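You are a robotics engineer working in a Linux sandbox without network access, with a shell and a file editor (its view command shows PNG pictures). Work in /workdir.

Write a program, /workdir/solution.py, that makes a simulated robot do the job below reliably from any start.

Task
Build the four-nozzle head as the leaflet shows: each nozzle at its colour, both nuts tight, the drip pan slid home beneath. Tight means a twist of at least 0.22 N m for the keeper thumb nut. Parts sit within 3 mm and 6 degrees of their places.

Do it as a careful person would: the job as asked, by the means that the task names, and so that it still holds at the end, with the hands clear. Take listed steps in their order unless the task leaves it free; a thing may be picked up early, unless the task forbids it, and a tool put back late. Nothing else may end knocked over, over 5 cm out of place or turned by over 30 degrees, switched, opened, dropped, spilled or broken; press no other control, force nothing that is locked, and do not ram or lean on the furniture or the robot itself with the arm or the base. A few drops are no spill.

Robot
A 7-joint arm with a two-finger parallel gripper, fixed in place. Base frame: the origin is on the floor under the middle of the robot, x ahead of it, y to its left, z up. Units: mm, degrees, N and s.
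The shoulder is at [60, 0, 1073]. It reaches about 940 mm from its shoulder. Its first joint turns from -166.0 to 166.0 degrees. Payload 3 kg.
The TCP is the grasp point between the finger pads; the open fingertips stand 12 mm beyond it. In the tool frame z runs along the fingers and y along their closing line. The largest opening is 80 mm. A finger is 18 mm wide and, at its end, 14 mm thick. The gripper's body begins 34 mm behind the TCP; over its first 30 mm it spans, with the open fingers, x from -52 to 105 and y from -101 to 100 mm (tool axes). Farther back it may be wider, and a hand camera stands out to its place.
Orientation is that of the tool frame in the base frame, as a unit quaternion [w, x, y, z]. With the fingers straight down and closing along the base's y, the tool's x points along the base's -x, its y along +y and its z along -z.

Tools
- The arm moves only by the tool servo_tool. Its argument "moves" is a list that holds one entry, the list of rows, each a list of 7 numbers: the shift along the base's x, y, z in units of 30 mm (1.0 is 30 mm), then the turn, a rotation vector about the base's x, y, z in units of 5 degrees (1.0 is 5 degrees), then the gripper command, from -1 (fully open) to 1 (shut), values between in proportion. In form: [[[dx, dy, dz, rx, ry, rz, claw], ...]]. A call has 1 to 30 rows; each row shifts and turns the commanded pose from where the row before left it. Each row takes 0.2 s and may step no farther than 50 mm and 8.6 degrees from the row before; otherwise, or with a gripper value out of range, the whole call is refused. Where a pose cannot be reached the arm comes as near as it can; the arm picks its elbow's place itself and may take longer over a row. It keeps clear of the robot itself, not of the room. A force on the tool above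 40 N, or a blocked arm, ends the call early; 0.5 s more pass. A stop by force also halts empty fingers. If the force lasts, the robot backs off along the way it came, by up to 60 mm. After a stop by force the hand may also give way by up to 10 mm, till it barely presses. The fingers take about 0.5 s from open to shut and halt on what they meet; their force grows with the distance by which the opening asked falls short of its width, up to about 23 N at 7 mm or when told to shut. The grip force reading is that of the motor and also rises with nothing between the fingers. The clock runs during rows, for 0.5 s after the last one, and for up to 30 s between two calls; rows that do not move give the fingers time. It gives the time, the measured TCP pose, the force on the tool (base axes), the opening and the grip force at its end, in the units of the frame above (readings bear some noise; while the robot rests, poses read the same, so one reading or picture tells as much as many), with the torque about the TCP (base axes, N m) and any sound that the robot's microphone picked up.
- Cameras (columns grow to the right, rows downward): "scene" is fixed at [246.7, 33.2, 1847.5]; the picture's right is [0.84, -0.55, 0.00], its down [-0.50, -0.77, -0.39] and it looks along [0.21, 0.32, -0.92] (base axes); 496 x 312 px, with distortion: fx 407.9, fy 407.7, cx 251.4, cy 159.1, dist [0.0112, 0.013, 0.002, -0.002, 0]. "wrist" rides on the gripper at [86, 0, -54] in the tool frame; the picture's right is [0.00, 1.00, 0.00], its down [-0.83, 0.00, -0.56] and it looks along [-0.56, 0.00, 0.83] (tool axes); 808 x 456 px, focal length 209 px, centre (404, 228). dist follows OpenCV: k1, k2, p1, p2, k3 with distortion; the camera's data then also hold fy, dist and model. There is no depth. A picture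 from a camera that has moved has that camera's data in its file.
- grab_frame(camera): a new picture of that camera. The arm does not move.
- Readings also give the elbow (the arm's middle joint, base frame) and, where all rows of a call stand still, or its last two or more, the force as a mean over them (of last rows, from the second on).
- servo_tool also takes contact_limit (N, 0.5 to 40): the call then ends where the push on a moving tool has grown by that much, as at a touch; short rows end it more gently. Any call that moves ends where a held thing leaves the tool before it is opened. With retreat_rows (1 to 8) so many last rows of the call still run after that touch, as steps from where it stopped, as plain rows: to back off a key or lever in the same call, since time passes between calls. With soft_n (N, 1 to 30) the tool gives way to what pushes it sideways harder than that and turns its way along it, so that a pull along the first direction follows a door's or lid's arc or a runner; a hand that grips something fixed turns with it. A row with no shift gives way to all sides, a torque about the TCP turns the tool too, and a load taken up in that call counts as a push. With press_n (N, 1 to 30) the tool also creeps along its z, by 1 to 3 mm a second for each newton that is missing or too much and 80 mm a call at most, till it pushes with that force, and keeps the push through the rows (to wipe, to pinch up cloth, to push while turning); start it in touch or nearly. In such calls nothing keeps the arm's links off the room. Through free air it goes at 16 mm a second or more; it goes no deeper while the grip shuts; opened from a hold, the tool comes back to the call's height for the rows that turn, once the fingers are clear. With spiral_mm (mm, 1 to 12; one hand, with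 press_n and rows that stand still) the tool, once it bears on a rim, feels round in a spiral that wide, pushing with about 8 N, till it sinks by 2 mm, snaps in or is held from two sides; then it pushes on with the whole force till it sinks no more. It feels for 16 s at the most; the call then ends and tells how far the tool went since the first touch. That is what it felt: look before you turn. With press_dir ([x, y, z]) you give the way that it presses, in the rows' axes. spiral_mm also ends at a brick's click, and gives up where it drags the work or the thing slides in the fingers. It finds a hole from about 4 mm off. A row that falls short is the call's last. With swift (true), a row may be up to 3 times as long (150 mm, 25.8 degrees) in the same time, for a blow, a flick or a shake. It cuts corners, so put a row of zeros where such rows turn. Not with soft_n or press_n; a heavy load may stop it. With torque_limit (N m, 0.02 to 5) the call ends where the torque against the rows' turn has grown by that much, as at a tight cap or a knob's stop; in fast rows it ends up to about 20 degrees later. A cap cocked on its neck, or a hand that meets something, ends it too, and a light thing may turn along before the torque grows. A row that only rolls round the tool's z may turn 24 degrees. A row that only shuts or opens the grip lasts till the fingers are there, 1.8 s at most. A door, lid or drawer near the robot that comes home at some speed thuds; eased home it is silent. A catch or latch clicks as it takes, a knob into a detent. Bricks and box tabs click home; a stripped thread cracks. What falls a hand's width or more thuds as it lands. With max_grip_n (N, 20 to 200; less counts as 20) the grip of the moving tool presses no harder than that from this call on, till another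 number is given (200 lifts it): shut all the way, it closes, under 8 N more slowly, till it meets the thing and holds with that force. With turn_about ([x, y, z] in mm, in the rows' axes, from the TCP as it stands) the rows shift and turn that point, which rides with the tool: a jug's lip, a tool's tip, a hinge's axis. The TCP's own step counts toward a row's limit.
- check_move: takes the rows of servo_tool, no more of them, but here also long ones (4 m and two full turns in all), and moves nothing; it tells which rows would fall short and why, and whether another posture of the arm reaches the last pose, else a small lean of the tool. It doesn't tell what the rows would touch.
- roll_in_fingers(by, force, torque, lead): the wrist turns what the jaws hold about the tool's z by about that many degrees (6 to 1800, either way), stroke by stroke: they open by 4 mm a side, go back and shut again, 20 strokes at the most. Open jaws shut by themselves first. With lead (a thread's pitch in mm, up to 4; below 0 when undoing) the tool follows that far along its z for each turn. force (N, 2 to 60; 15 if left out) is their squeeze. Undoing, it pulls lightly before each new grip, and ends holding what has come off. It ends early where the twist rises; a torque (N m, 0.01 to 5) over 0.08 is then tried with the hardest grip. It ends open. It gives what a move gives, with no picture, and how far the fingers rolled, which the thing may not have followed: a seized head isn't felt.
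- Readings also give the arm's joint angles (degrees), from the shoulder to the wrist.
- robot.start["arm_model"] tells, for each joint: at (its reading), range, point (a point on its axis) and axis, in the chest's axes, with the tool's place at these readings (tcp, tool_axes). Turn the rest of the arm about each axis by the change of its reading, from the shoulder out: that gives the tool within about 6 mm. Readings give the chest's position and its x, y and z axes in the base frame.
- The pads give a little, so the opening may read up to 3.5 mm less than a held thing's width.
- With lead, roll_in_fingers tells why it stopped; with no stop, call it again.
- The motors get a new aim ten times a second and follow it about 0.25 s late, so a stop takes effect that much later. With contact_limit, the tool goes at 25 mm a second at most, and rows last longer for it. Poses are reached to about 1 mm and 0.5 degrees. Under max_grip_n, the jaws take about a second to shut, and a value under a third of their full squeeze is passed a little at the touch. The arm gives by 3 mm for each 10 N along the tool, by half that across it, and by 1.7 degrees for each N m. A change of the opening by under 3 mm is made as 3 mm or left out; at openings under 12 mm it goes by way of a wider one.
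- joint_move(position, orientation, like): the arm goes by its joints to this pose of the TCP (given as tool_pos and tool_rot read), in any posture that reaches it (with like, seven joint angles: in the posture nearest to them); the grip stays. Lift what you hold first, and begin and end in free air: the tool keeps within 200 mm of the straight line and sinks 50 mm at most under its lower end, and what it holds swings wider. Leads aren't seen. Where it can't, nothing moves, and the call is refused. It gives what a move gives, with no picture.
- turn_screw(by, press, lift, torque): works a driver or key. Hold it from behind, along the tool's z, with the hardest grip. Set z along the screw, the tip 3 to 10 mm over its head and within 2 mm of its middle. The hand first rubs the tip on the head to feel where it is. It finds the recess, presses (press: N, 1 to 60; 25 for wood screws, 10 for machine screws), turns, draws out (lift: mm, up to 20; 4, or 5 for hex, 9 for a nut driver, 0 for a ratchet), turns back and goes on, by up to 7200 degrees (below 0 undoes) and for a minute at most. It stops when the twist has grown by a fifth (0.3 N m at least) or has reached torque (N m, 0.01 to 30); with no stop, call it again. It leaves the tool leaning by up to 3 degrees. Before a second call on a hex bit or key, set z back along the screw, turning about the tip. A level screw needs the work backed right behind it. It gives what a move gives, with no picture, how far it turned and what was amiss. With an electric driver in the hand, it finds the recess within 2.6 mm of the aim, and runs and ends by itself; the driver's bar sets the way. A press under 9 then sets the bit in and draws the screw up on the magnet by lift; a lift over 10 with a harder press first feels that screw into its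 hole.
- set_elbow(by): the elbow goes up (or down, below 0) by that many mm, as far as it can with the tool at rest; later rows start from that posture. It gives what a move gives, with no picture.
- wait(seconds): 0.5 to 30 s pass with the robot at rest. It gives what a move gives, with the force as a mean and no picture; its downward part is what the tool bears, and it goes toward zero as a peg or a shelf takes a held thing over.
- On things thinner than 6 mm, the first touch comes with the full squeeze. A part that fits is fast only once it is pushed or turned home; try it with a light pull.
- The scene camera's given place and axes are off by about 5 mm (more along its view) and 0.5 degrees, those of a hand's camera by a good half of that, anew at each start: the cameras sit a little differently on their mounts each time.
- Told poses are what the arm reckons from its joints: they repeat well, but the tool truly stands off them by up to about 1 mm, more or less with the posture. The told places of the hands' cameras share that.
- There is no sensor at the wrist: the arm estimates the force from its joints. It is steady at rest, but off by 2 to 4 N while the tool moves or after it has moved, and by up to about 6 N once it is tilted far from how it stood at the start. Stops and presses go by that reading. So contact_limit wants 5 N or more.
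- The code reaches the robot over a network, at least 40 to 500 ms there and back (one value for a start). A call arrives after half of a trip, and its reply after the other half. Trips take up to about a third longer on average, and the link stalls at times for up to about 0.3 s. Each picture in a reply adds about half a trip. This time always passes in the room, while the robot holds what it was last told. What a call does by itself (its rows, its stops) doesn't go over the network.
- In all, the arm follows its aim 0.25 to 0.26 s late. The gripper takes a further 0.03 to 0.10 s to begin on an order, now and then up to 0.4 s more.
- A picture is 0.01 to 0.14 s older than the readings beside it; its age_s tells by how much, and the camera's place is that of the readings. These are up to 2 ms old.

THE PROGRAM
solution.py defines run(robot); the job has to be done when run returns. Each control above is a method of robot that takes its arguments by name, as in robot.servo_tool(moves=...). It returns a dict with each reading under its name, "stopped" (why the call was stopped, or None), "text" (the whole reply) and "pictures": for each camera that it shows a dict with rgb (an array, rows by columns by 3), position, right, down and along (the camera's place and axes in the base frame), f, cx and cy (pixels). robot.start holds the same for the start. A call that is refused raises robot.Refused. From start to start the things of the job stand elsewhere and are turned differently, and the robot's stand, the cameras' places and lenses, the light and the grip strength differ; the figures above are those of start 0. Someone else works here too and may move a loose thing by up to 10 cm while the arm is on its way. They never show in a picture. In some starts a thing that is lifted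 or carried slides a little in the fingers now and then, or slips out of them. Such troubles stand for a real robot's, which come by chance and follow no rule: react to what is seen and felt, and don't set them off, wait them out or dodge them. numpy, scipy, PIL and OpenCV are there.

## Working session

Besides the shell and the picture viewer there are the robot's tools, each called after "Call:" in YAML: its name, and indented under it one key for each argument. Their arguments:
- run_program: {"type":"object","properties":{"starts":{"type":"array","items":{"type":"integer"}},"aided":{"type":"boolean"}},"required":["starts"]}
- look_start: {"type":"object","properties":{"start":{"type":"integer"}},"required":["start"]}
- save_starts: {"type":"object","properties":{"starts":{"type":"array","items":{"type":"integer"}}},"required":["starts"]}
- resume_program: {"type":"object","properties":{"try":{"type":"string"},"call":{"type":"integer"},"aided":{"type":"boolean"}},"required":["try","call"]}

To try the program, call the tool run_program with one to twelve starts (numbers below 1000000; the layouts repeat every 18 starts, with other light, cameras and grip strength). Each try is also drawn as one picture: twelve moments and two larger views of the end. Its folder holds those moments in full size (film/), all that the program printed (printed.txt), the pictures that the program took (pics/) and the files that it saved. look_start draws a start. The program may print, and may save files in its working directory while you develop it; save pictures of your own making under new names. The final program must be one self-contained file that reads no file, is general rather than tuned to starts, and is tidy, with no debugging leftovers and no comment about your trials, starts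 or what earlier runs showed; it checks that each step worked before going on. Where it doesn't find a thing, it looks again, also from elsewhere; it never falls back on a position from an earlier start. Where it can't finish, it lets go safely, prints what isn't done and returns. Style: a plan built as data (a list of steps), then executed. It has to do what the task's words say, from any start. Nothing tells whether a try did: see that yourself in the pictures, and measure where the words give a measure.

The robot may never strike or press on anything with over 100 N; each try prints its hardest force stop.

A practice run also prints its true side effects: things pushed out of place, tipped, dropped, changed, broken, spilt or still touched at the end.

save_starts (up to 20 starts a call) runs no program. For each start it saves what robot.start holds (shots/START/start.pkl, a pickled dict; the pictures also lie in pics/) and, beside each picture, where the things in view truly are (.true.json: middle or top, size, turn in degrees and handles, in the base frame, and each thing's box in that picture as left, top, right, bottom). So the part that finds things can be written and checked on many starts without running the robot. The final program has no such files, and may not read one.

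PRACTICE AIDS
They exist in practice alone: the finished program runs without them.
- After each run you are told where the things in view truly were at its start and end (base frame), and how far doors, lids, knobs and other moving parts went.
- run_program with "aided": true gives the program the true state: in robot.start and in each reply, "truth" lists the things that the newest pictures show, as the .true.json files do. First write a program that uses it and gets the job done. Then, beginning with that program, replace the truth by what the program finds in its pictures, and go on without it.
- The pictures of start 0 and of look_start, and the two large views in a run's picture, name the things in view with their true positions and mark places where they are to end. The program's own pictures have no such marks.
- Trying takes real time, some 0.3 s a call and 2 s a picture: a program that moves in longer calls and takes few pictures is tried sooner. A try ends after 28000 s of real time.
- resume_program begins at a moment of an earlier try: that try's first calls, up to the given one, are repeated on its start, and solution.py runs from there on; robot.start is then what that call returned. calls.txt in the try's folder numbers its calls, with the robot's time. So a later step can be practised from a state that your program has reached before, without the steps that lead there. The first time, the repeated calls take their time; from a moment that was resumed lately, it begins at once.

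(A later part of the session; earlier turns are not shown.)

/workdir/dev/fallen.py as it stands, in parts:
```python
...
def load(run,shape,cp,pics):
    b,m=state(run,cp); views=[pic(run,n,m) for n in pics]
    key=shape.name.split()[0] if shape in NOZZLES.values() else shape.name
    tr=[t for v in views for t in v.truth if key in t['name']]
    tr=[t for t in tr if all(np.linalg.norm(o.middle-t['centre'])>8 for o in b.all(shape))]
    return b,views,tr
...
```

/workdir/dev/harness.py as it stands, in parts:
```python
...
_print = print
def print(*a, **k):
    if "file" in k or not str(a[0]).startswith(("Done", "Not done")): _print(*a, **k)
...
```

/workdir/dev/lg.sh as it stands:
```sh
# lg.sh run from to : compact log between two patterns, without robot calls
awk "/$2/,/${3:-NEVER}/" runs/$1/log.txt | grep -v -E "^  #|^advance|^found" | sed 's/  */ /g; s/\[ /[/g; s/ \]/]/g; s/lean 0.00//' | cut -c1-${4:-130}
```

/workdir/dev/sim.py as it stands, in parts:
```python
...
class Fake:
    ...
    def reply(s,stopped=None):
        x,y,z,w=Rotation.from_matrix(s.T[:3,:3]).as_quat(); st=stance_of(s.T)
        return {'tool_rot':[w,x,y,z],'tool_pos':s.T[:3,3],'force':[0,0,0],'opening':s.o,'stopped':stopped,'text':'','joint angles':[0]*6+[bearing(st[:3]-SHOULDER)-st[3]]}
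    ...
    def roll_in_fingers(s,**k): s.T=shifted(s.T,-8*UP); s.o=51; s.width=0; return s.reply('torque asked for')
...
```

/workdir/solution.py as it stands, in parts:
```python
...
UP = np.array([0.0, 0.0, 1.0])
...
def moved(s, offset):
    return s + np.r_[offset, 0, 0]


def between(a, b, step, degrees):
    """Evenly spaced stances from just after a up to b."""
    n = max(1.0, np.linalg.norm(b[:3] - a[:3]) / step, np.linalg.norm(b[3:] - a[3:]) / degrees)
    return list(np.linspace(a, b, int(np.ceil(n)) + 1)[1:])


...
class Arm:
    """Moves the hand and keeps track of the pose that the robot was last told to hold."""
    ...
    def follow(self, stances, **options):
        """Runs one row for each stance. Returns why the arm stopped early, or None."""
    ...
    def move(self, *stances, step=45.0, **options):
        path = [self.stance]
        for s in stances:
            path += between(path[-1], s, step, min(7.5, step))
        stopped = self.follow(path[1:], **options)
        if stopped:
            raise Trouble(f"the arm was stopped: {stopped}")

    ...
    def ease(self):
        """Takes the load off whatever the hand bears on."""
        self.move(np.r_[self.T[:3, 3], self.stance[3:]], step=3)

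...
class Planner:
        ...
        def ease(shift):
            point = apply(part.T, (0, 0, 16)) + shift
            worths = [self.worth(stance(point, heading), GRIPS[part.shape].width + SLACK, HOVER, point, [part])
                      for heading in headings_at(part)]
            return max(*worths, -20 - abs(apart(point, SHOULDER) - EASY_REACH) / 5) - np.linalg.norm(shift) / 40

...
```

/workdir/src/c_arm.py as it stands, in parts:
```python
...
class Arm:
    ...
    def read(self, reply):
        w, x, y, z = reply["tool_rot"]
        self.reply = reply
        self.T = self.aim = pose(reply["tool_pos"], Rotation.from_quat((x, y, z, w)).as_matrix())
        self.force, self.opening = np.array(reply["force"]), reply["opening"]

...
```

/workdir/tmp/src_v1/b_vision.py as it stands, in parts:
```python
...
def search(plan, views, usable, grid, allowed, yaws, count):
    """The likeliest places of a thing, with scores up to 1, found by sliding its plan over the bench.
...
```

Call:
run_program:
  starts: [3012,3013,3014,3015,3016,3017,3018,3019,3020,3021,3022,3023]

```text
start 3012: the program ran to its end; ended at 859 s after 338 calls; force stops 0; side effects: none; picture: runs/039_start3012/film.png
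truly, at the start (base frame, mm): drip pan middle [682.0, 88.0, 751.0], turned 140.0 degrees; guide bush middle [441.0, 283.0, 752.0], turned 9.0 degrees; yellow trial nozzle middle [221.0, 657.0, 812.0], turned -68.0 degrees; guide bush middle [822.0, 150.0, 752.0], turned 109.0 degrees; red trial nozzle middle [184.0, 750.0, 812.0], turned -68.0 degrees; guide bush middle [661.0, 408.0, 752.0], turned 150.0 degrees; green trial nozzle middle [240.0, 611.0, 812.0], turned -68.0 degrees; guide bush middle [731.0, 256.0, 752.0], turned -174.0 degrees; blue trial nozzle middle [203.0, 704.0, 812.0], turned -68.0 degrees; keeper bar middle [194.0, 484.0, 745.0], turned -56.0 degrees; orange spacer middle [423.0, 624.0, 748.0], turned -66.0 degrees; orange spacer middle [510.0, 218.0, 748.0], turned 70.0 degrees; keeper thumb nut middle [840.0, 351.0, 752.0], turned 178.0 degrees; keeper thumb nut middle [889.0, 254.0, 752.0], turned -125.0 degrees; nozzle caddy middle [212.0, 680.0, 780.0], turned -68.0 degrees
truly, at the end (base frame, mm): drip pan middle [455.0, 455.0, 761.0], turned -45.0 degrees; guide bush middle [403.0, 530.0, 848.0], turned 19.0 degrees; yellow trial nozzle middle [404.0, 530.0, 852.0], turned -85.0 degrees; guide bush middle [530.0, 403.0, 848.0], turned 143.0 degrees; red trial nozzle middle [446.0, 487.0, 852.0], turned -104.0 degrees; guide bush middle [446.0, 487.0, 848.0], turned 128.0 degrees; green trial nozzle middle [488.0, 444.0, 852.0], turned -97.0 degrees; guide bush middle [488.0, 445.0, 848.0], turned -150.0 degrees; blue trial nozzle middle [529.0, 403.0, 852.0], turned -101.0 degrees; keeper bar middle [466.0, 466.0, 870.0], turned -45.0 degrees; orange spacer middle [364.0, 570.0, 858.0], turned 84.0 degrees; orange spacer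 middle [569.0, 365.0, 858.0], turned 30.0 degrees; keeper thumb nut middle [364.0, 569.0, 887.0], turned 179.0 degrees; keeper thumb nut middle [569.0, 364.0, 887.0], turned 150.0 degrees

start 3013: the program ran to its end; ended at 822 s after 360 calls; force stops 0; side effects: none; picture: runs/039_start3013/film.png
truly, at the start (base frame, mm): drip pan middle [504.0, -310.0, 751.0], turned -81.0 degrees; guide bush middle [795.0, -368.0, 752.0], turned 149.0 degrees; yellow trial nozzle middle [541.0, 304.0, 812.0], turned -111.0 degrees; guide bush middle [480.0, 98.0, 752.0], turned -18.0 degrees; red trial nozzle middle [576.0, 397.0, 812.0], turned -111.0 degrees; guide bush middle [678.0, -248.0, 752.0], turned 157.0 degrees; green trial nozzle middle [523.0, 257.0, 812.0], turned -111.0 degrees; guide bush middle [779.0, -52.0, 752.0], turned 80.0 degrees; blue trial nozzle middle [558.0, 351.0, 812.0], turned -111.0 degrees; keeper bar middle [750.0, 541.0, 745.0], turned 177.0 degrees; orange spacer middle [525.0, -34.0, 748.0], turned 46.0 degrees; orange spacer middle [531.0, 61.0, 748.0], turned -126.0 degrees; keeper thumb nut middle [807.0, -281.0, 752.0], turned 6.0 degrees; keeper thumb nut middle [696.0, -388.0, 752.0], turned 16.0 degrees; nozzle caddy middle [549.0, 327.0, 780.0], turned -111.0 degrees
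truly, at the end (base frame, mm): drip pan middle [643.0, 50.0, 761.0], turned -90.0 degrees; guide bush middle [660.0, -40.0, 848.0], turned 175.0 degrees; yellow trial nozzle middle [661.0, 140.0, 852.0], turned -129.0 degrees; guide bush middle [660.0, 140.0, 848.0], turned -32.0 degrees; red trial nozzle middle [661.0, 80.0, 852.0], turned -149.0 degrees; guide bush middle [660.0, 20.0, 848.0], turned 179.0 degrees; green trial nozzle middle [660.0, 21.0, 852.0], turned -140.0 degrees; guide bush middle [660.0, 80.0, 848.0], turned -68.0 degrees; blue trial nozzle middle [659.0, -39.0, 852.0], turned -147.0 degrees; keeper bar middle [659.0, 50.0, 870.0], turned -90.0 degrees; orange spacer middle [661.0, 195.0, 858.0], turned 109.0 degrees; orange spacer middle [660.0, -95.0, 858.0], turned 166.0 degrees; keeper thumb nut middle [660.0, -95.0, 887.0], turned 6.0 degrees; keeper thumb nut middle [660.0, 195.0, 887.0], turned -86.0 degrees
Trouble: the keeper bar is not seen in its place

start 3014: the program ran to its end; ended at 2067 s after 673 calls; force stops 0; side effects: nh nut on the floor; picture: runs/039_start3014/film.png
truly, at the start (base frame, mm): drip pan middle [530.0, -50.0, 751.0], turned -93.0 degrees; guide bush middle [803.0, -54.0, 752.0], turned 7.0 degrees; yellow trial nozzle middle [614.0, 325.0, 812.0], turned -126.0 degrees; guide bush middle [650.0, -151.0, 752.0], turned 109.0 degrees; red trial nozzle middle [672.0, 406.0, 812.0], turned -126.0 degrees; guide bush middle [826.0, 31.0, 752.0], turned 124.0 degrees; green trial nozzle middle [584.0, 285.0, 812.0], turned -126.0 degrees; guide bush middle [580.0, -338.0, 752.0], turned 114.0 degrees; blue trial nozzle middle [643.0, 366.0, 812.0], turned -126.0 degrees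; keeper bar middle [483.0, 313.0, 745.0], turned -86.0 degrees; orange spacer middle [576.0, -229.0, 748.0], turned -76.0 degrees; orange spacer middle [813.0, 194.0, 748.0], turned 154.0 degrees; keeper thumb nut middle [759.0, -152.0, 752.0], turned -62.0 degrees; keeper thumb nut middle [820.0, -301.0, 752.0], turned -138.0 degrees
truly, at the end (base frame, mm): drip pan middle [693.0, 100.0, 761.0], turned -90.0 degrees; guide bush middle [710.0, 130.0, 848.0], turned -124.0 degrees; yellow trial nozzle middle [711.0, 189.0, 852.0], turned -166.0 degrees; guide bush middle [710.0, 70.0, 848.0], turned 94.0 degrees; red trial nozzle middle [711.0, 130.0, 852.0], turned -145.0 degrees; guide bush middle [711.0, 189.0, 848.0], turned -47.0 degrees; green trial nozzle middle [711.0, 70.0, 852.0], turned -153.0 degrees; guide bush middle [710.0, 10.0, 848.0], turned 147.0 degrees; blue trial nozzle middle [711.0, 11.0, 852.0], turned -158.0 degrees; keeper bar middle [710.0, 99.0, 870.0], turned -90.0 degrees; orange spacer middle [710.0, -46.0, 858.0], turned -106.0 degrees; orange spacer middle [710.0, 245.0, 858.0], turned 49.0 degrees; keeper thumb nut middle [710.0, 245.0, 887.0], turned -139.0 degrees; nozzle caddy middle [628.0, 345.0, 780.0], turned -126.0 degrees
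Trouble: the part slipped out of the fingers
Trouble: the thumb nut is not tight yet
Trouble: no thumb nut is in sight
Trouble: no thumb nut is in sight
Trouble: no thumb nut is in sight
Trouble: no thumb nut is in sight
Trouble: no thumb nut is in sight
Trouble: no thumb nut is in sight
Trouble: something on the bench has been moved
Trouble: no thumb nut is in sight
Stopped: no thumb nut is in sight

start 3015: the program ran to its end; ended at 768 s after 305 calls; force stops 0; side effects: none; picture: runs/039_start3015/film.png
truly, at the start (base frame, mm): drip pan middle [516.0, -244.0, 751.0], turned -94.0 degrees; guide bush middle [818.0, 26.0, 752.0], turned 107.0 degrees; yellow trial nozzle middle [798.0, 328.0, 812.0], turned -91.0 degrees; guide bush middle [498.0, -4.0, 752.0], turned 37.0 degrees; red trial nozzle middle [799.0, 428.0, 812.0], turned -91.0 degrees; guide bush middle [690.0, -220.0, 752.0], turned 64.0 degrees; green trial nozzle middle [797.0, 278.0, 812.0], turned -91.0 degrees; guide bush middle [702.0, -394.0, 752.0], turned -93.0 degrees; blue trial nozzle middle [798.0, 378.0, 812.0], turned -91.0 degrees; keeper bar middle [582.0, 220.0, 745.0], turned -123.0 degrees; orange spacer middle [625.0, -221.0, 748.0], turned -143.0 degrees; orange spacer middle [599.0, -495.0, 748.0], turned 34.0 degrees; keeper thumb nut middle [798.0, -210.0, 752.0], turned 168.0 degrees; keeper thumb nut middle [730.0, -333.0, 752.0], turned -65.0 degrees
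truly, at the end (base frame, mm): drip pan middle [693.0, 0.0, 761.0], turned -90.0 degrees; guide bush middle [710.0, 31.0, 848.0], turned -45.0 degrees; yellow trial nozzle middle [711.0, 90.0, 852.0], turned -115.0 degrees; guide bush middle [710.0, 90.0, 848.0], turned 39.0 degrees; red trial nozzle middle [710.0, 31.0, 852.0], turned -121.0 degrees; guide bush middle [710.0, -30.0, 848.0], turned 25.0 degrees; green trial nozzle middle [711.0, -30.0, 852.0], turned -126.0 degrees; guide bush middle [710.0, -90.0, 848.0], turned -61.0 degrees; blue trial nozzle middle [710.0, -89.0, 852.0], turned -120.0 degrees; keeper bar middle [711.0, 1.0, 870.0], turned 90.0 degrees; orange spacer middle [710.0, 145.0, 858.0], turned -77.0 degrees; orange spacer middle [710.0, -145.0, 858.0], turned 16.0 degrees; keeper thumb nut middle [710.0, 145.0, 887.0], turned 42.0 degrees; keeper thumb nut middle [710.0, -145.0, 887.0], turned -63.0 degrees
Trouble: the drip pan is not where it was

start 3016: the program ran to its end; ended at 801 s after 287 calls; force stops 0; side effects: none; picture: runs/039_start3016/film.png
truly, at the start (base frame, mm): drip pan middle [488.0, 221.0, 751.0], turned 132.0 degrees; guide bush middle [300.0, 408.0, 752.0], turned 35.0 degrees; yellow trial nozzle middle [211.0, 770.0, 812.0], turned -47.0 degrees; guide bush middle [583.0, 432.0, 752.0], turned 87.0 degrees; red trial nozzle middle [143.0, 843.0, 812.0], turned -47.0 degrees; guide bush middle [835.0, 290.0, 752.0], turned -90.0 degrees; green trial nozzle middle [245.0, 733.0, 812.0], turned -47.0 degrees; guide bush middle [550.0, 324.0, 752.0], turned 102.0 degrees; blue trial nozzle middle [177.0, 806.0, 812.0], turned -47.0 degrees; keeper bar middle [50.0, 635.0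, 745.0], turned 127.0 degrees; orange spacer middle [363.0, 396.0, 748.0], turned -171.0 degrees; orange spacer middle [675.0, 333.0, 748.0], turned -150.0 degrees; keeper thumb nut middle [700.0, 419.0, 752.0], turned -13.0 degrees; keeper thumb nut middle [607.0, 244.0, 752.0], turned 135.0 degrees
truly, at the end (base frame, mm): drip pan middle [383.0, 526.0, 761.0], turned -45.0 degrees; guide bush middle [332.0, 601.0, 848.0], turned 22.0 degrees; yellow trial nozzle middle [333.0, 601.0, 852.0], turned -66.0 degrees; guide bush middle [375.0, 558.0, 848.0], turned 107.0 degrees; red trial nozzle middle [375.0, 558.0, 852.0], turned -71.0 degrees; guide bush middle [459.0, 474.0, 848.0], turned -66.0 degrees; green trial nozzle middle [418.0, 517.0, 852.0], turned -77.0 degrees; guide bush middle [417.0, 517.0, 848.0], turned 86.0 degrees; blue trial nozzle middle [459.0, 474.0, 852.0], turned -83.0 degrees; keeper bar middle [396.0, 537.0, 870.0], turned 135.0 degrees; orange spacer middle [293.0, 640.0, 858.0], turned -118.0 degrees; orange spacer middle [499.0, 435.0, 858.0], turned 167.0 degrees; keeper thumb nut middle [293.0, 640.0, 887.0], turned -24.0 degrees; keeper thumb nut middle [498.0, 435.0, 887.0], turned 7.0 degrees

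start 3017: the program ran to its end; ended at 825 s after 355 calls; force stops 0; side effects: none; picture: runs/039_start3017/film.png
truly, at the start (base frame, mm): drip pan middle [369.0, -289.0, 751.0], turned -96.0 degrees; guide bush middle [594.0, 162.0, 752.0], turned -81.0 degrees; yellow trial nozzle middle [485.0, 386.0, 812.0], turned -72.0 degrees; guide bush middle [634.0, -122.0, 752.0], turned 47.0 degrees; red trial nozzle middle [454.0, 481.0, 812.0], turned -72.0 degrees; guide bush middle [654.0, -14.0, 752.0], turned 88.0 degrees; green trial nozzle middle [500.0, 338.0, 812.0], turned -72.0 degrees; guide bush middle [567.0, -405.0, 752.0], turned -136.0 degrees; blue trial nozzle middle [469.0, 433.0, 812.0], turned -72.0 degrees; keeper bar middle [340.0, 280.0, 745.0], turned -101.0 degrees; orange spacer middle [539.0, -288.0, 748.0], turned -34.0 degrees; orange spacer middle [341.0, 5.0, 748.0], turned -167.0 degrees; keeper thumb nut middle [483.0, -292.0, 752.0], turned 175.0 degrees; keeper thumb nut middle [697.0, -320.0, 752.0], turned 17.0 degrees
truly, at the end (base frame, mm): drip pan middle [493.0, 101.0, 761.0], turned -90.0 degrees; guide bush middle [511.0, 190.0, 848.0], turned 98.0 degrees; yellow trial nozzle middle [511.0, 190.0, 852.0], turned -114.0 degrees; guide bush middle [510.0, 70.0, 848.0], turned 58.0 degrees; red trial nozzle middle [511.0, 130.0, 852.0], turned -108.0 degrees; guide bush middle [511.0, 130.0, 848.0], turned 105.0 degrees; green trial nozzle middle [511.0, 71.0, 852.0], turned -125.0 degrees; guide bush middle [510.0, 11.0, 848.0], turned -99.0 degrees; blue trial nozzle middle [510.0, 11.0, 852.0], turned -119.0 degrees; keeper bar middle [511.0, 100.0, 870.0], turned -90.0 degrees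; keeper thumb nut middle [510.0, 245.0, 887.0], turned -144.0 degrees; keeper thumb nut middle [510.0, -45.0, 887.0], turned -137.0 degrees
Trouble: the part slipped out of the fingers

start 3018: the program ran to its end; ended at 776 s after 323 calls; force stops 0; side effects: none; picture: runs/039_start3018/film.png
truly, at the start (base frame, mm): drip pan middle [554.0, 25.0, 751.0], turned 131.0 degrees; guide bush middle [682.0, 217.0, 752.0], turned 122.0 degrees; yellow trial nozzle middle [221.0, 609.0, 812.0], turned -58.0 degrees; guide bush middle [406.0, 193.0, 752.0], turned -107.0 degrees; red trial nozzle middle [168.0, 694.0, 812.0], turned -58.0 degrees; guide bush middle [604.0, 303.0, 752.0], turned -132.0 degrees; green trial nozzle middle [247.0, 567.0, 812.0], turned -58.0 degrees; guide bush middle [533.0, 233.0, 752.0], turned 80.0 degrees; blue trial nozzle middle [194.0, 652.0, 812.0], turned -58.0 degrees; keeper bar middle [105.0, 457.0, 745.0], turned 115.0 degrees; orange spacer middle [447.0, 512.0, 748.0], turned 43.0 degrees; orange spacer middle [261.0, 269.0, 748.0], turned -27.0 degrees; keeper thumb nut middle [569.0, 159.0, 752.0], turned -139.0 degrees; keeper thumb nut middle [722.0, 30.0, 752.0], turned 7.0 degrees
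truly, at the end (base frame, mm): drip pan middle [384.0, 384.0, 761.0], turned -45.0 degrees; guide bush middle [459.0, 332.0, 848.0], turned 147.0 degrees; yellow trial nozzle middle [333.0, 460.0, 852.0], turned -73.0 degrees; guide bush middle [333.0, 460.0, 848.0], turned -92.0 degrees; red trial nozzle middle [376.0, 417.0, 852.0], turned -94.0 degrees; guide bush middle [417.0, 374.0, 848.0], turned -130.0 degrees; green trial nozzle middle [417.0, 374.0, 852.0], turned -85.0 degrees; guide bush middle [375.0, 417.0, 848.0], turned 30.0 degrees; blue trial nozzle middle [459.0, 332.0, 852.0], turned -92.0 degrees; keeper bar middle [396.0, 396.0, 870.0], turned 135.0 degrees; keeper thumb nut middle [293.0, 499.0, 887.0], turned -131.0 degrees; keeper thumb nut middle [498.0, 294.0, 887.0], turned 22.0 degrees; leaflet middle [633.0, 516.0, 873.0], turned -45.0 degrees

start 3019: the program ran to its end; ended at 803 s after 293 calls; force stops 0; side effects: none; picture: runs/039_start3019/film.png
truly, at the start (base frame, mm): drip pan middle [477.0, 129.0, 751.0], turned -45.0 degrees; guide bush middle [627.0, 139.0, 752.0], turned -179.0 degrees; yellow trial nozzle middle [206.0, 750.0, 812.0], turned -49.0 degrees; guide bush middle [555.0, 321.0, 752.0], turned -166.0 degrees; red trial nozzle middle [140.0, 825.0, 812.0], turned -49.0 degrees; guide bush middle [357.0, 312.0, 752.0], turned -43.0 degrees; green trial nozzle middle [239.0, 713.0, 812.0], turned -49.0 degrees; guide bush middle [659.0, 480.0, 752.0], turned 153.0 degrees; blue trial nozzle middle [173.0, 788.0, 812.0], turned -49.0 degrees; keeper bar middle [51.0, 628.0, 745.0], turned 126.0 degrees; orange spacer middle [435.0, 575.0, 748.0], turned -143.0 degrees; orange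 spacer middle [534.0, 516.0, 748.0], turned 137.0 degrees; keeper thumb nut middle [701.0, 407.0, 752.0], turned -142.0 degrees; keeper thumb nut middle [768.0, 282.0, 752.0], turned 95.0 degrees
truly, at the end (base frame, mm): drip pan middle [384.0, 455.0, 761.0], turned -45.0 degrees; guide bush middle [458.0, 403.0, 848.0], turned -150.0 degrees; yellow trial nozzle middle [333.0, 531.0, 852.0], turned -72.0 degrees; guide bush middle [374.0, 488.0, 848.0], turned 150.0 degrees; red trial nozzle middle [374.0, 488.0, 852.0], turned -73.0 degrees; guide bush middle [333.0, 530.0, 848.0], turned -48.0 degrees; green trial nozzle middle [417.0, 446.0, 852.0], turned -79.0 degrees; guide bush middle [417.0, 446.0, 848.0], turned 69.0 degrees; blue trial nozzle middle [458.0, 403.0, 852.0], turned -88.0 degrees; keeper bar middle [396.0, 467.0, 870.0], turned 135.0 degrees; orange spacer middle [293.0, 570.0, 858.0], turned 25.0 degrees; keeper thumb nut middle [293.0, 569.0, 887.0], turned -152.0 degrees; keeper thumb nut middle [498.0, 364.0, 887.0], turned 94.0 degrees

start 3020: the program ran to its end; ended at 851 s after 324 calls; force stops 0; side effects: none; picture: runs/039_start3020/film.png
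truly, at the start (base frame, mm): drip pan middle [578.0, 43.0, 751.0], turned -70.0 degrees; guide bush middle [333.0, 218.0, 752.0], turned 62.0 degrees; yellow trial nozzle middle [236.0, 645.0, 812.0], turned -14.0 degrees; guide bush middle [678.0, 368.0, 752.0], turned 22.0 degrees; red trial nozzle middle [139.0, 670.0, 812.0], turned -14.0 degrees; guide bush middle [426.0, 141.0, 752.0], turned -176.0 degrees; green trial nozzle middle [285.0, 633.0, 812.0], turned -14.0 degrees; guide bush middle [718.0, 151.0, 752.0], turned 80.0 degrees; blue trial nozzle middle [188.0, 657.0, 812.0], turned -14.0 degrees; keeper bar middle [155.0, 436.0, 745.0], turned -44.0 degrees; orange spacer middle [640.0, 220.0, 748.0], turned 151.0 degrees; orange spacer middle [598.0, 361.0, 748.0], turned -75.0 degrees; keeper thumb nut middle [766.0, 354.0, 752.0], turned -130.0 degrees; keeper thumb nut middle [824.0, 104.0, 752.0], turned 12.0 degrees
truly, at the end (base frame, mm): drip pan middle [384.0, 384.0, 761.0], turned -45.0 degrees; guide bush middle [333.0, 460.0, 848.0], turned 67.0 degrees; yellow trial nozzle middle [333.0, 460.0, 852.0], turned -59.0 degrees; guide bush middle [418.0, 375.0, 848.0], turned 36.0 degrees; red trial nozzle middle [375.0, 417.0, 852.0], turned -52.0 degrees; guide bush middle [375.0, 417.0, 848.0], turned -152.0 degrees; green trial nozzle middle [418.0, 375.0, 852.0], turned -39.0 degrees; guide bush middle [459.0, 332.0, 848.0], turned 110.0 degrees; blue trial nozzle middle [459.0, 332.0, 852.0], turned -81.0 degrees; keeper bar middle [396.0, 397.0, 870.0], turned -45.0 degrees; orange spacer middle [293.0, 498.0, 858.0], turned -33.0 degrees; keeper thumb nut middle [293.0, 499.0, 887.0], turned -134.0 degrees; keeper thumb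 nut middle [499.0, 293.0, 887.0], turned 26.0 degrees
Trouble: the part slipped out of the fingers
Trouble: the part slipped out of the fingers

start 3021: the program ran to its end; ended at 745 s after 303 calls; force stops 0; side effects: none; picture: runs/039_start3021/film.png
truly, at the start (base frame, mm): drip pan middle [102.0, -361.0, 751.0], turned -131.0 degrees; guide bush middle [355.0, -198.0, 752.0], turned 144.0 degrees; yellow trial nozzle middle [687.0, -100.0, 812.0], turned -158.0 degrees; guide bush middle [284.0, -480.0, 752.0], turned 70.0 degrees; red trial nozzle middle [780.0, -62.0, 812.0], turned -158.0 degrees; guide bush middle [458.0, -540.0, 752.0], turned -112.0 degrees; green trial nozzle middle [641.0, -119.0, 812.0], turned -158.0 degrees; guide bush middle [334.0, -687.0, 752.0], turned 129.0 degrees; blue trial nozzle middle [734.0, -81.0, 812.0], turned -158.0 degrees; keeper bar middle [576.0, 45.0, 745.0], turned 33.0 degrees; orange spacer middle [92.0, -614.0, 748.0], turned 26.0 degrees; orange spacer middle [229.0, -391.0, 748.0], turned -55.0 degrees; keeper thumb nut middle [381.0, -642.0, 752.0], turned 179.0 degrees; keeper thumb nut middle [278.0, -571.0, 752.0], turned 134.0 degrees
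truly, at the end (base frame, mm): drip pan middle [419.0, -278.0, 761.0], turned -135.0 degrees; guide bush middle [410.0, -311.0, 848.0], turned 130.0 degrees; yellow trial nozzle middle [495.0, -227.0, 852.0], turned -179.0 degrees; guide bush middle [495.0, -227.0, 848.0], turned 105.0 degrees; red trial nozzle middle [453.0, -268.0, 852.0], turned 177.0 degrees; guide bush middle [453.0, -268.0, 848.0], turned -105.0 degrees; green trial nozzle middle [409.0, -311.0, 852.0], turned 169.0 degrees; guide bush middle [367.0, -353.0, 848.0], turned 151.0 degrees; blue trial nozzle middle [367.0, -352.0, 852.0], turned 163.0 degrees; keeper bar middle [431.0, -290.0, 870.0], turned 45.0 degrees; keeper thumb nut middle [329.0, -392.0, 887.0], turned 174.0 degrees; keeper thumb nut middle [534.0, -187.0, 887.0], turned 134.0 degrees

start 3022: the program ran to its end; ended at 750 s after 302 calls; force stops 0; side effects: none; picture: runs/039_start3022/film.png
truly, at the start (base frame, mm): drip pan middle [465.0, 87.0, 751.0], turned -18.0 degrees; guide bush middle [335.0, 278.0, 752.0], turned 22.0 degrees; yellow trial nozzle middle [173.0, 662.0, 812.0], turned -43.0 degrees; guide bush middle [234.0, 310.0, 752.0], turned -84.0 degrees; red trial nozzle middle [100.0, 730.0, 812.0], turned -43.0 degrees; guide bush middle [560.0, 327.0, 752.0], turned -132.0 degrees; green trial nozzle middle [210.0, 628.0, 812.0], turned -43.0 degrees; guide bush middle [693.0, 87.0, 752.0], turned 46.0 degrees; blue trial nozzle middle [137.0, 696.0, 812.0], turned -43.0 degrees; keeper bar middle [-8.0, 667.0, 745.0], turned 137.0 degrees; orange spacer middle [636.0, 137.0, 748.0], turned -44.0 degrees; orange spacer middle [452.0, 490.0, 748.0], turned 33.0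 degrees; keeper thumb nut middle [504.0, 260.0, 752.0], turned 40.0 degrees; keeper thumb nut middle [607.0, 259.0, 752.0], turned 125.0 degrees
truly, at the end (base frame, mm): drip pan middle [349.0, 419.0, 761.0], turned -45.0 degrees; guide bush middle [340.0, 453.0, 848.0], turned 36.0 degrees; yellow trial nozzle middle [298.0, 494.0, 852.0], turned -40.0 degrees; guide bush middle [297.0, 494.0, 848.0], turned -91.0 degrees; red trial nozzle middle [340.0, 453.0, 852.0], turned -70.0 degrees; guide bush middle [382.0, 411.0, 848.0], turned -120.0 degrees; green trial nozzle middle [383.0, 411.0, 852.0], turned -74.0 degrees; guide bush middle [423.0, 368.0, 848.0], turned 89.0 degrees; blue trial nozzle middle [423.0, 368.0, 852.0], turned -83.0 degrees; keeper bar middle [362.0, 432.0, 870.0], turned 135.0 degrees; orange spacer middle [463.0, 329.0, 858.0], turned -71.0 degrees; orange spacer middle [258.0, 534.0, 858.0], turned -48.0 degrees; keeper thumb nut middle [258.0, 534.0, 887.0], turned 3.0 degrees; keeper thumb nut middle [463.0, 329.0, 887.0], turned 20.0 degrees

start 3023: the program ran to its end; ended at 824 s after 337 calls; force stops 0; side effects: none; picture: runs/039_start3023/film.png
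truly, at the start (base frame, mm): drip pan middle [496.0, 198.0, 751.0], turned 142.0 degrees; guide bush middle [622.0, 467.0, 752.0], turned -53.0 degrees; yellow trial nozzle middle [195.0, 685.0, 812.0], turned -63.0 degrees; guide bush middle [290.0, 424.0, 752.0], turned 36.0 degrees; red trial nozzle middle [149.0, 774.0, 812.0], turned -63.0 degrees; guide bush middle [633.0, 353.0, 752.0], turned -61.0 degrees; green trial nozzle middle [217.0, 641.0, 812.0], turned -63.0 degrees; guide bush middle [558.0, 324.0, 752.0], turned -10.0 degrees; blue trial nozzle middle [172.0, 730.0, 812.0], turned -63.0 degrees; keeper bar middle [121.0, 559.0, 745.0], turned -40.0 degrees; orange spacer middle [734.0, 156.0, 748.0], turned 39.0 degrees; orange spacer middle [647.0, 87.0, 748.0], turned 38.0 degrees; keeper thumb nut middle [781.0, 451.0, 752.0], turned -17.0 degrees; keeper thumb nut middle [763.0, 325.0, 752.0], turned -143.0 degrees
truly, at the end (base frame, mm): drip pan middle [419.0, 490.0, 761.0], turned -45.0 degrees; guide bush middle [410.0, 524.0, 848.0], turned -63.0 degrees; yellow trial nozzle middle [368.0, 566.0, 852.0], turned -82.0 degrees; guide bush middle [367.0, 566.0, 848.0], turned 19.0 degrees; red trial nozzle middle [410.0, 524.0, 852.0], turned -86.0 degrees; guide bush middle [495.0, 440.0, 848.0], turned -31.0 degrees; green trial nozzle middle [452.0, 482.0, 852.0], turned -94.0 degrees; guide bush middle [452.0, 482.0, 848.0], turned -40.0 degrees; blue trial nozzle middle [494.0, 440.0, 852.0], turned -100.0 degrees; keeper bar middle [431.0, 504.0, 870.0], turned -45.0 degrees; orange spacer middle [329.0, 605.0, 858.0], turned 131.0 degrees; orange spacer middle [534.0, 400.0, 858.0], turned 15.0 degrees; keeper thumb nut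 middle [534.0, 400.0, 887.0], turned -44.0 degrees; keeper thumb nut middle [329.0, 605.0, 887.0], turned -149.0 degrees
```

```bash
cd /workdir; awk '/STEP screw thumb nut 2/,/no thumb nut is in sight/' runs/039_start3014/log.txt | sed 's/  */ /g; s/\[ /[/g; s/ \]/]/g; s/lean 0.00//' | cut -c1-260 | head -64
```

```text
STEP screw thumb nut 2 tight
 checkpoint 416 cpu 172.65
 #417 11r t 1081.20 [693.2, 269.7, 929.6] F [0.1, -0.5, 0.6] o 80.10 0.10 j [-2 91 10 58 70]
 #418 picture wrist
 #419 15r t 1085.70 [686.1, 228.8, 950.3] F [-1.2, -0.1, -0.8] o 80.10 0.10 j [9 90 -7 66 -11]
 #420 picture wrist
 #421 14r t 1090.00 [728.1, 221.4, 949.7] F [-1.6, -0.9, -0.1] o 80.10 0.10 j [20 89 -23 58 -93]
 #422 picture wrist
 #423 28r t 1104.90 [693.7, 268.6, 1040.4] F [0.0, -1.1, 0.1] o 80.10 0.10 j [0 84 9 70 72]
 #424 picture wrist
 #425 15r t 1109.50 [687.2, 227.3, 1040.0] F [-1.0, 0.8, -0.4] o 80.10 0.10 j [10 83 -6 78 -12]
 #426 picture wrist
 #427 14r t 1113.80 [729.5, 220.0, 1040.1] F [-0.3, 0.7, 0.7] o 80.10 0.10 j [20 83 -19 68 -96]
 #428 picture wrist
 #429 30r t 1131.70 [612.6, -203.4, 1040.1] F [-0.7, -0.4, 0.7] o 80.10 0.10 j [-14 109 11 65 59]
 #430 3r t 1133.30 [605.3, -232.4, 1039.8] F [-1.7, -0.8, -0.2] o 80.10 0.10 j [-16 109 12 63 69]
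 #431 picture wrist
 #432 14r t 1137.50 [569.8, -256.6, 1039.7] F [0.5, -0.4, 0.3] o 80.10 0.00 j [-11 109 0 69 -15]
 #433 picture wrist
 #434 14r t 1141.80 [594.2, -291.8, 1039.9] F [0.6, -0.5, -0.6] o 80.10 0.00 j [-5 110 -8 57 -102]
 #435 picture wrist
 #436 22r t 1158.20 [640.3, 123.2, 1039.4] F [-1.8, -1.6, -0.2] o 80.10 0.00 j [3 109 8 63 72]
 #437 picture wrist
 #438 14r t 1162.50 [624.4, 82.1, 1040.7] F [-0.3, -0.9, -0.2] o 80.10 0.10 j [7 109 -4 69 -13]
 #439 picture wrist
 #440 14r t 1166.90 [664.6, 66.4, 1040.6] F [-0.4, 1.0, -1.2] o 80.10 0.00 j [12 110 -12 58 -99]
 #441 picture wrist
 #442 22r t 1184.20 [463.9, 431.7, 1040.5] F [-0.3, -0.5, 1.0] o 80.10 0.00 j [20 110 5 62 74]
 #443 picture wrist
 #444 15r t 1188.90 [475.8, 391.6, 1040.0] F [-0.5, 0.3, -0.9] o 80.10 0.00 j [25 109 -7 69 -11]
 #445 picture wrist
 #446 14r t 1193.10 [517.2, 402.3, 1039.7] F [-2.7, -0.1, 0.3] o 80.10 0.10 j [32 110 -17 59 -96]
 #447 picture wrist
TROUBLE no thumb nut is in sight
```

```bash
cd /workdir; awk '/STEP screw thumb nut 1/,/STEP screw thumb nut 2/' runs/039_start3014/log.txt | grep -v picture | sed 's/  */ /g; s/\[ /[/g; s/ \]/]/g; s/lean 0.00//; s/j \[[^]]*\]//' | cut -c1-210 | awk 'NR<=75'; grep -n "^frame\|^thumb nut" runs/039_start3014/log.txt
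```

```text
STEP screw thumb nut 1 tight
 checkpoint 289 cpu 43.28
carry thumb nut True 25.03 [759.34 -151.69 764.04 -12.24 0.] -0.02
 #290 20r t 509.20 [759.1, -151.6, 806.8] F [-0.7, -0.4, 0.0] o 62.70 0.10 
refit thumb nut [760.23 -151.05 740.07] yaw -7.59  0.82 55 by [0.89 0.64 0.03]
 #292 3r t 511.30 [759.5, -151.0, 772.4] F [0.4, -0.9, 0.3] o 48.70 0.00 
 #293 3r t 512.80 [758.9, -151.0, 764.1] F [0.1, -1.5, 0.4] o 48.70 0.00 
 #294 1r t 513.90 [760.1, -151.1, 764.2] F [0.7, -0.5, 0.0] o 48.70 0.10 
refit thumb nut [759.77 -151. 740.82] yaw -7.42  0.86 118 by [-0.47 0.05 0.75]
 #296 1r t 515.90 [760.1, -151.1, 764.3] F [0.7, -0.5, 0.0] o 32.80 39.10 
gripped 32.80 [0.64 0.14 23.63] [-0.36 0.17 -0.15]
 #297 2r t 517.10 [760.1, -151.2, 799.9] F [-0.8, 0.1, 0.7] o 32.80 38.70 
 #298 14r t 522.40 [710.8, 245.4, 921.8] F [-0.6, 0.3, -0.2] o 32.50 39.10 
hold [0.84 0.14 24.61] [0.64 0. 23.63] 0.09 0.73 0.73 56 slide 1.00
near [0.18 0.12 -0.38] 0.93 133
 #300 4r t 525.40 [711.1, 246.0, 911.8] F [-1.4, 0.3, 0.4] o 32.50 39.20 
 #301 1r t 526.50 [712.7, 245.5, 913.1] F [-1.4, 0.4, -0.8] o 32.50 39.30 
 #302 1r {'contact_limit': 12} t 527.60 [713.0, 245.7, 909.9] F [-1.4, -0.4, -0.6] o 32.50 39.00 
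 #303 1r t 528.70 [713.0, 245.7, 909.9] F [-2.2, -0.6, 2.8] o 32.50 39.00 
advance 0.50 3.21 3.40
short 2.71 [0.81 0.3 2.71]
 #304 roll_in_fingers {'by': 720, 'force': 15, 'torque': 0.35, 'lead': 1.25} t 551.00 [713.5, 245.9, 906.1] F [-0.7, -1.6, 0.9] o 0.00 0.00  heard: thud, thud, thud fingers rolled: 100.0 strokes: 2 stopped: the
 #305 1r t 552.60 [713.4, 245.8, 905.7] F [-0.3, -0.8, 0.7] o 45.10 0.00 
 #306 3r t 554.10 [713.0, 246.0, 948.8] F [-0.6, -0.9, -0.1] o 45.10 0.00 
 #307 11r t 557.20 [712.7, 246.0, 948.6] F [0.9, -0.3, -0.3] o 45.10 0.00 
TROUBLE the thumb nut is not tight yet
 #308 1r t 558.40 [712.8, 246.0, 948.5] F [0.7, -0.2, -0.3] o 55.20 0.00 
 #309 1r t 559.40 [712.8, 246.0, 948.5] F [0.7, -0.1, -0.3] o 55.20 0.10 
 #310 3r t 560.90 [712.5, 246.0, 973.3] F [-0.9, -1.6, -1.4] o 55.20 0.10 
 #311 7r t 563.60 [699.9, 245.2, 945.0] F [-0.1, -0.9, -0.2] o 80.10 0.00 
 #313 9r t 567.00 [699.7, 245.6, 944.7] F [0.4, -0.5, -0.5] o 80.10 0.00 
seated thumb nut [0.16 1.11 1.42] 0.14 121
 #315 13r t 571.60 [692.7, 269.8, 930.2] F [-0.6, -2.0, 1.0] o 80.10 0.10 
 #317 15r t 576.20 [686.4, 228.4, 950.3] F [-0.6, -0.6, -0.3] o 80.10 0.00 
 #319 14r t 580.60 [727.9, 220.7, 949.6] F [-0.4, -0.2, 1.1] o 80.10 0.00 
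 #321 28r t 595.60 [692.3, 268.5, 1040.2] F [0.3, -0.7, 0.0] o 80.10 0.00 
 #323 15r t 600.20 [686.7, 227.0, 1040.0] F [0.8, -1.3, -0.7] o 80.10 0.00 
 #325 14r t 604.40 [728.0, 219.5, 1039.3] F [-0.7, -0.5, 0.3] o 80.10 0.10 
fallen thumb nut 0.00 [815.43 -288.54 746.87] yaw -33.12 lean 58.15 0.94 86 [0.61] 0.84
fallen thumb nut 0.00 [819.25 -299.09 740.42] yaw 50.02  0.88 95 [0.62] 0.86
 #327 30r t 624.10 [613.0, -203.9, 1041.1] F [0.0, -0.6, -0.2] o 80.10 0.10 
 #328 3r t 625.60 [604.2, -232.9, 1041.1] F [-1.4, -0.8, -0.5] o 80.10 0.00 
 #330 14r t 629.90 [569.6, -257.3, 1040.8] F [-0.1, -0.4, -0.3] o 80.10 0.00 
 #332 14r t 634.30 [593.4, -291.5, 1040.3] F [-0.4, 1.3, 0.4] o 80.10 0.10 
fallen thumb nut 0.00 [821.22 -301.1 739.46] yaw -7.39  1.00 100 [0.54] 0.87
 #334 22r t 656.00 [639.6, 121.9, 1040.5] F [1.3, -2.3, 1.7] o 80.10 0.20 
 #336 14r t 660.30 [624.1, 82.8, 1040.8] F [-0.5, -0.9, -0.7] o 80.10 0.00 
 #338 14r t 664.60 [663.3, 67.2, 1040.7] F [0.1, -0.1, -0.2] o 80.10 0.10 
fallen thumb nut 0.00 [819.69 -300.69 740.55] yaw 51.21  0.92 111 [0.55] 0.88
fallen thumb nut 0.00 [819.93 -300.99 740.26] yaw 51.28  0.92 109 [0.55] 0.88
 #340 22r t 684.90 [463.7, 433.4, 1040.4] F [-0.6, -1.4, 1.3] o 80.10 0.00 
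 #342 15r t 689.50 [475.3, 391.4, 1040.0] F [-1.2, -0.5, -0.4] o 80.10 0.10 
 #344 14r t 693.70 [516.2, 402.5, 1040.2] F [-1.2, -1.4, -0.1] o 80.10 0.00 
carry thumb nut True -inf None None
carry thumb nut False 19.62 [820.15 -301.61 764.04 -21.64 8.] -19.13
 #346 30r t 716.10 [817.3, -298.4, 845.9] F [-0.2, 0.5, -0.9] o 63.00 0.10 
 #347 1r t 717.30 [819.9, -299.1, 806.2] F [-0.6, -0.6, 1.1] o 63.00 0.10 
refit thumb nut [820.96 -301.19 740.11] yaw -10.63  0.88 57 by [0.81 0.42 0.07]
 #349 3r t 719.50 [820.9, -301.5, 772.5] F [-1.5, -0.8, 0.2] o 49.00 0.00 
 #350 3r t 720.90 [820.7, -301.5, 763.8] F [-1.2, -0.9, 0.7] o 49.00 0.10 
refit thumb nut [820.45 -300.84 740.87] yaw -9.39  0.76 123 by [-0.52 0.35 0.76]
 #352 1r t 723.40 [820.7, -301.5, 763.9] F [-1.1, -0.9, 0.7] o 32.50 39.20 
gripped 32.50 [4.07 0.51 23.09] [-0.33 0.05 -0.4]
 #353 2r t 724.80 [821.2, -301.5, 799.6] F [0.1, -0.9, -0.2] o 32.50 38.70 
 #354 5r t 726.90 [711.4, -225.4, 805.3] F [-0.1, 0.2, -0.4] o 32.50 38.80 
hold [3.85 -0.04 23.05] [4.07 0. 23.1] -0.85 0.68 0.68 59 slide 0.31
 #356 2r t 728.90 [710.5, -226.3, 783.4] F [-0.4, 0.2, 0.4] o 32.50 38.70 
 #357 3r {'contact_limit': 12} t 730.60 [711.5, -226.8, 764.9] F [-1.3, 0.1, 0.1] o 32.50 39.50 
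 #358 1r t 731.70 [711.5, -226.8, 763.9] F [-1.3, 0.2, 2.7] o 32.50 39.10 
advance 0.50 0.97 2.60
 #359 1r t 732.70 [711.4, -226.6, 763.9] F [-2.0, 0.0, 5.7] o 32.50 39.10 
advance 2.00 2.47 5.60
 #360 1r t 733.90 [711.4, -226.6, 763.9] F [-1.1, 0.0, 0.7] o 32.50 38.90 
 #361 1r t 735.10 [711.5, -226.7, 763.8] F [-1.0, -0.1, 0.3] o 42.60 0.10 
 #362 3r t 736.60 [710.8, -226.9, 805.5] F [0.2, -0.2, -0.2] o 42.60 0.10 
54:frame [710.17 100.59 740.92] yaw -90.02 lean 0.00 0.95 [ 0.41 -1.53 -1.26]
82:frame [710.17 100.59 740.92] yaw -90.02 lean 0.00
97:thumb nut [ 820.15 -301.61  740.04] yaw -11.23 lean 0.00
98:thumb nut [ 759.34 -151.69  740.04] yaw -6.67 lean 0.00
```

```bash
cd /workdir; cat > dev/nuts.py <<'EOF'
# nuts.py : how each nut was set on its stud
import re,sys,glob,numpy as np
rows=[]
for f in sorted(glob.glob('/workdir/runs/0[2-9][0-9]_start[1-9]???/log.txt')):
    if len(sys.argv)>1 and not re.search(sys.argv[1],f): continue
    t=open(f).read()
    for blk in t.split('STEP screw')[1:]:
        for m in re.finditer(r'short (\S+) \[(.*?)\]\n((?:.*spiral.*\n)*)  #\d+ roll_in_fingers.*? t \S+ \[(.*?)\].*? o (\S+)(.*)',blk):
            before=re.findall(r'#\d+ \dr .*?t \S+ \[(.*?)\] F',blk[:m.start()])[-1]
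            a=np.array(eval(before)); b=np.array(eval(m.group(4))); e=np.array(m.group(2).split(),float)
            ends=re.findall(r'roll_in_fingers.*? t \S+ \[(.*?)\]',blk); z=np.array(eval(ends[-1]))
            rows.append((float(m.group(1)),np.hypot(*e[:2]),np.hypot(*(b-a)[:2]),a[2]-z[2],f.split('/')[-2],m.group(5),bool(m.group(3))))
rows.sort()
print(len(rows)); print('short pct',np.percentile([r[0] for r in rows],[0,5,25,50,75,95,100]).round(2))
print('sunk pct',np.percentile([r[3] for r in rows],[0,5,25,50,75,95,100]).round(2))
print('moved xy pct',np.percentile([r[2] for r in rows],[0,5,25,50,75,95,100]).round(2))
for r in rows[-12:]: print('short %.2f armerr %.2f moved %.2f sunk %.1f'%r[:4],*r[4:])
EOF
python dev/nuts.py; grep -h "#304 roll" runs/039_start3014/log.txt | cut -c150-500; python - <<'EOF'
import pickle,cv2,numpy as np
ims=[]
for n in (299,312):
    c,p,o,t=pickle.load(open(f'/workdir/runs/039_start3014/v{n}.pkl','rb')); im=np.asarray(p['rgb'])[140:420,250:560,::-1]; ims.append(cv2.resize(im,None,fx=2,fy=2,interpolation=cv2.INTER_CUBIC))
cv2.imwrite('/workdir/tmp/m.png',np.hstack(ims))
EOF
```

```text
93
short pct [-2.41 -1.56 -1.02 -0.64  0.09  1.25  2.71]
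sunk pct [3.6  4.8  6.3  7.4  7.9  8.84 9.8 ]
moved xy pct [0.1  0.14 0.42 0.76 1.28 1.84 2.13]
short 0.62 armerr 0.12 moved 0.58 sunk 7.7 039_start3016 51.00 False
short 0.86 armerr 0.48 moved 0.40 sunk 8.6 023_start1004 50.80 False
short 1.00 armerr 0.40 moved 0.64 sunk 7.4 039_start3018 50.90 False
short 1.15 armerr 0.55 moved 1.22 sunk 7.4 029_start1013 50.70 False
short 1.17 armerr 1.53 moved 0.76 sunk 4.8 023_start1007 51.00 False
short 1.20 armerr 0.34 moved 1.61 sunk 6.1 038_start3003 51.10 False
short 1.25 armerr 0.42 moved 1.80 sunk 8.5 029_start1016 51.00 False
short 1.26 armerr 0.48 moved 2.05 sunk 3.6 023_start1000 50.60 False
short 1.46 armerr 1.31 moved 0.14 sunk 7.1 029_start1016 51.00 False
short 1.56 armerr 0.64 moved 0.80 sunk 6.7 039_start3015 50.90 False
short 2.25 armerr 0.89 moved 0.61 sunk 7.2 039_start3013 51.00 False
short 2.71 armerr 0.86 moved 0.54 sunk 9.8 039_start3014 0.00 False
89 -17  56 -50] heard: thud, thud, thud fingers rolled: 100.0 strokes: 2 stopped: the grip shut on nothing
```

View /workdir/tmp/m.png

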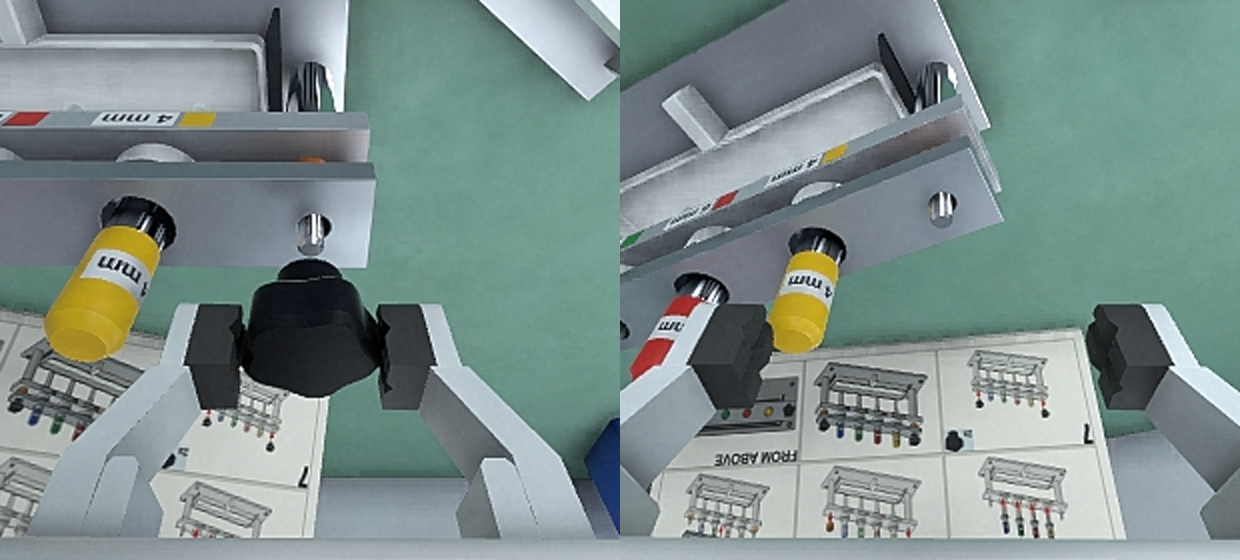

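```bash
cd /workdir; grep -B4 -m1 "roll_in_fingers" runs/039_start3013/log.txt | cut -c1-140;  grep -n -B3 "roll_in_fingers" runs/039_start3013/log.txt | grep -A2 -B2 short | cut -c1-110
cat src/*.py dev/harness.py > solution.py; cat >> solution.py <<'EOF'
def run(robot):
    arm = Arm(robot); arm.claw = 0.0
    def show(tag): _print(tag, arm.T[:3,3], 'aim', arm.aim[:3,3], 'F', arm.force, arm.reply['wrist_torque'], 'o', arm.opening, 'j7', arm.reply['joint angles'][6], arm.reply['stopped'], [l for l in arm.reply['text'].split('\n') if 'heard' in l or 'touch' in l])
    def pull():
        s = arm.stance; arm.ease(); s = arm.stance; z = arm.T[2,3]
        arm.move(moved(s, 4*UP), step=2); show(f'pull rose {arm.T[2,3]-z:.1f}')
        arm.move(s, step=2); show('back')
    show('start'); pull()
    for k in range(2):
        s = arm.stance
        arm.follow(between(s, s - (0,0,0,50,0), 8, 7.5), press_n=5); show('turned 50'); pull()
    arm.follow([arm.stance]*3, press_n=8, spiral_mm=3, press_dir=[0,0,-1]); show('spiral'); pull()
EOF
```

```text
  #308 1r {'contact_limit': 12} t 419.20 [659.8, 195.9, 909.3] F [-0.4, -1.1, 2.2] o 32.70 34.30 j [-51 107  36  54  -4]
  #309 1r  t 420.00 [659.8, 195.9, 909.3] F [-4.2, -2.4, 8.1] o 32.70 34.60 j [-51 106  36  54  -4]
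advance 0.50 2.75 5.90
short 2.25 [-0.59 -0.66  2.25]
  #310 roll_in_fingers {'by': 720, 'force': 15, 'torque': 0.35, 'lead': 1.25} t 470.60 [659.2, 195.8, 906.7] F [0.2, -1.2, -0.2] o 51.00 0.0
581-  #309 1r  t 420.00 [659.8, 195.9, 909.3] F [-4.2, -2.4, 8.1] o 32.70 34.60 j [-51 106  36  54  -4]
582-advance 0.50 2.75 5.90
583-short 2.25 [-0.59 -0.66  2.25]
584:  #310 roll_in_fingers {'by': 720, 'force': 15, 'torque': 0.35, 'lead': 1.25} t 470.60 [659.2, 195.8, 906.
585:  #311 roll_in_fingers {'by': 720, 'force': 15, 'torque': 0.35, 'lead': 1.25} t 521.20 [660.2, 195.8, 904.
--
641-  #348 1r  t 644.30 [659.4, -94.1, 907.0] F [-0.7, -1.4, 5.7] o 32.70 33.70 j [ -4 115   2  43 -11]
642-advance 3.50 2.02 4.60
643-short -1.48 [-0.19 -1.03 -1.48]
644:  #349 roll_in_fingers {'by': 720, 'force': 15, 'torque': 0.35, 'lead': 1.25} t 694.60 [659.6, -94.2, 904.
645:  #350 roll_in_fingers {'by': 720, 'force': 15, 'torque': 0.35, 'lead': 1.25} t 745.80 [660.8, -94.2, 902.
```

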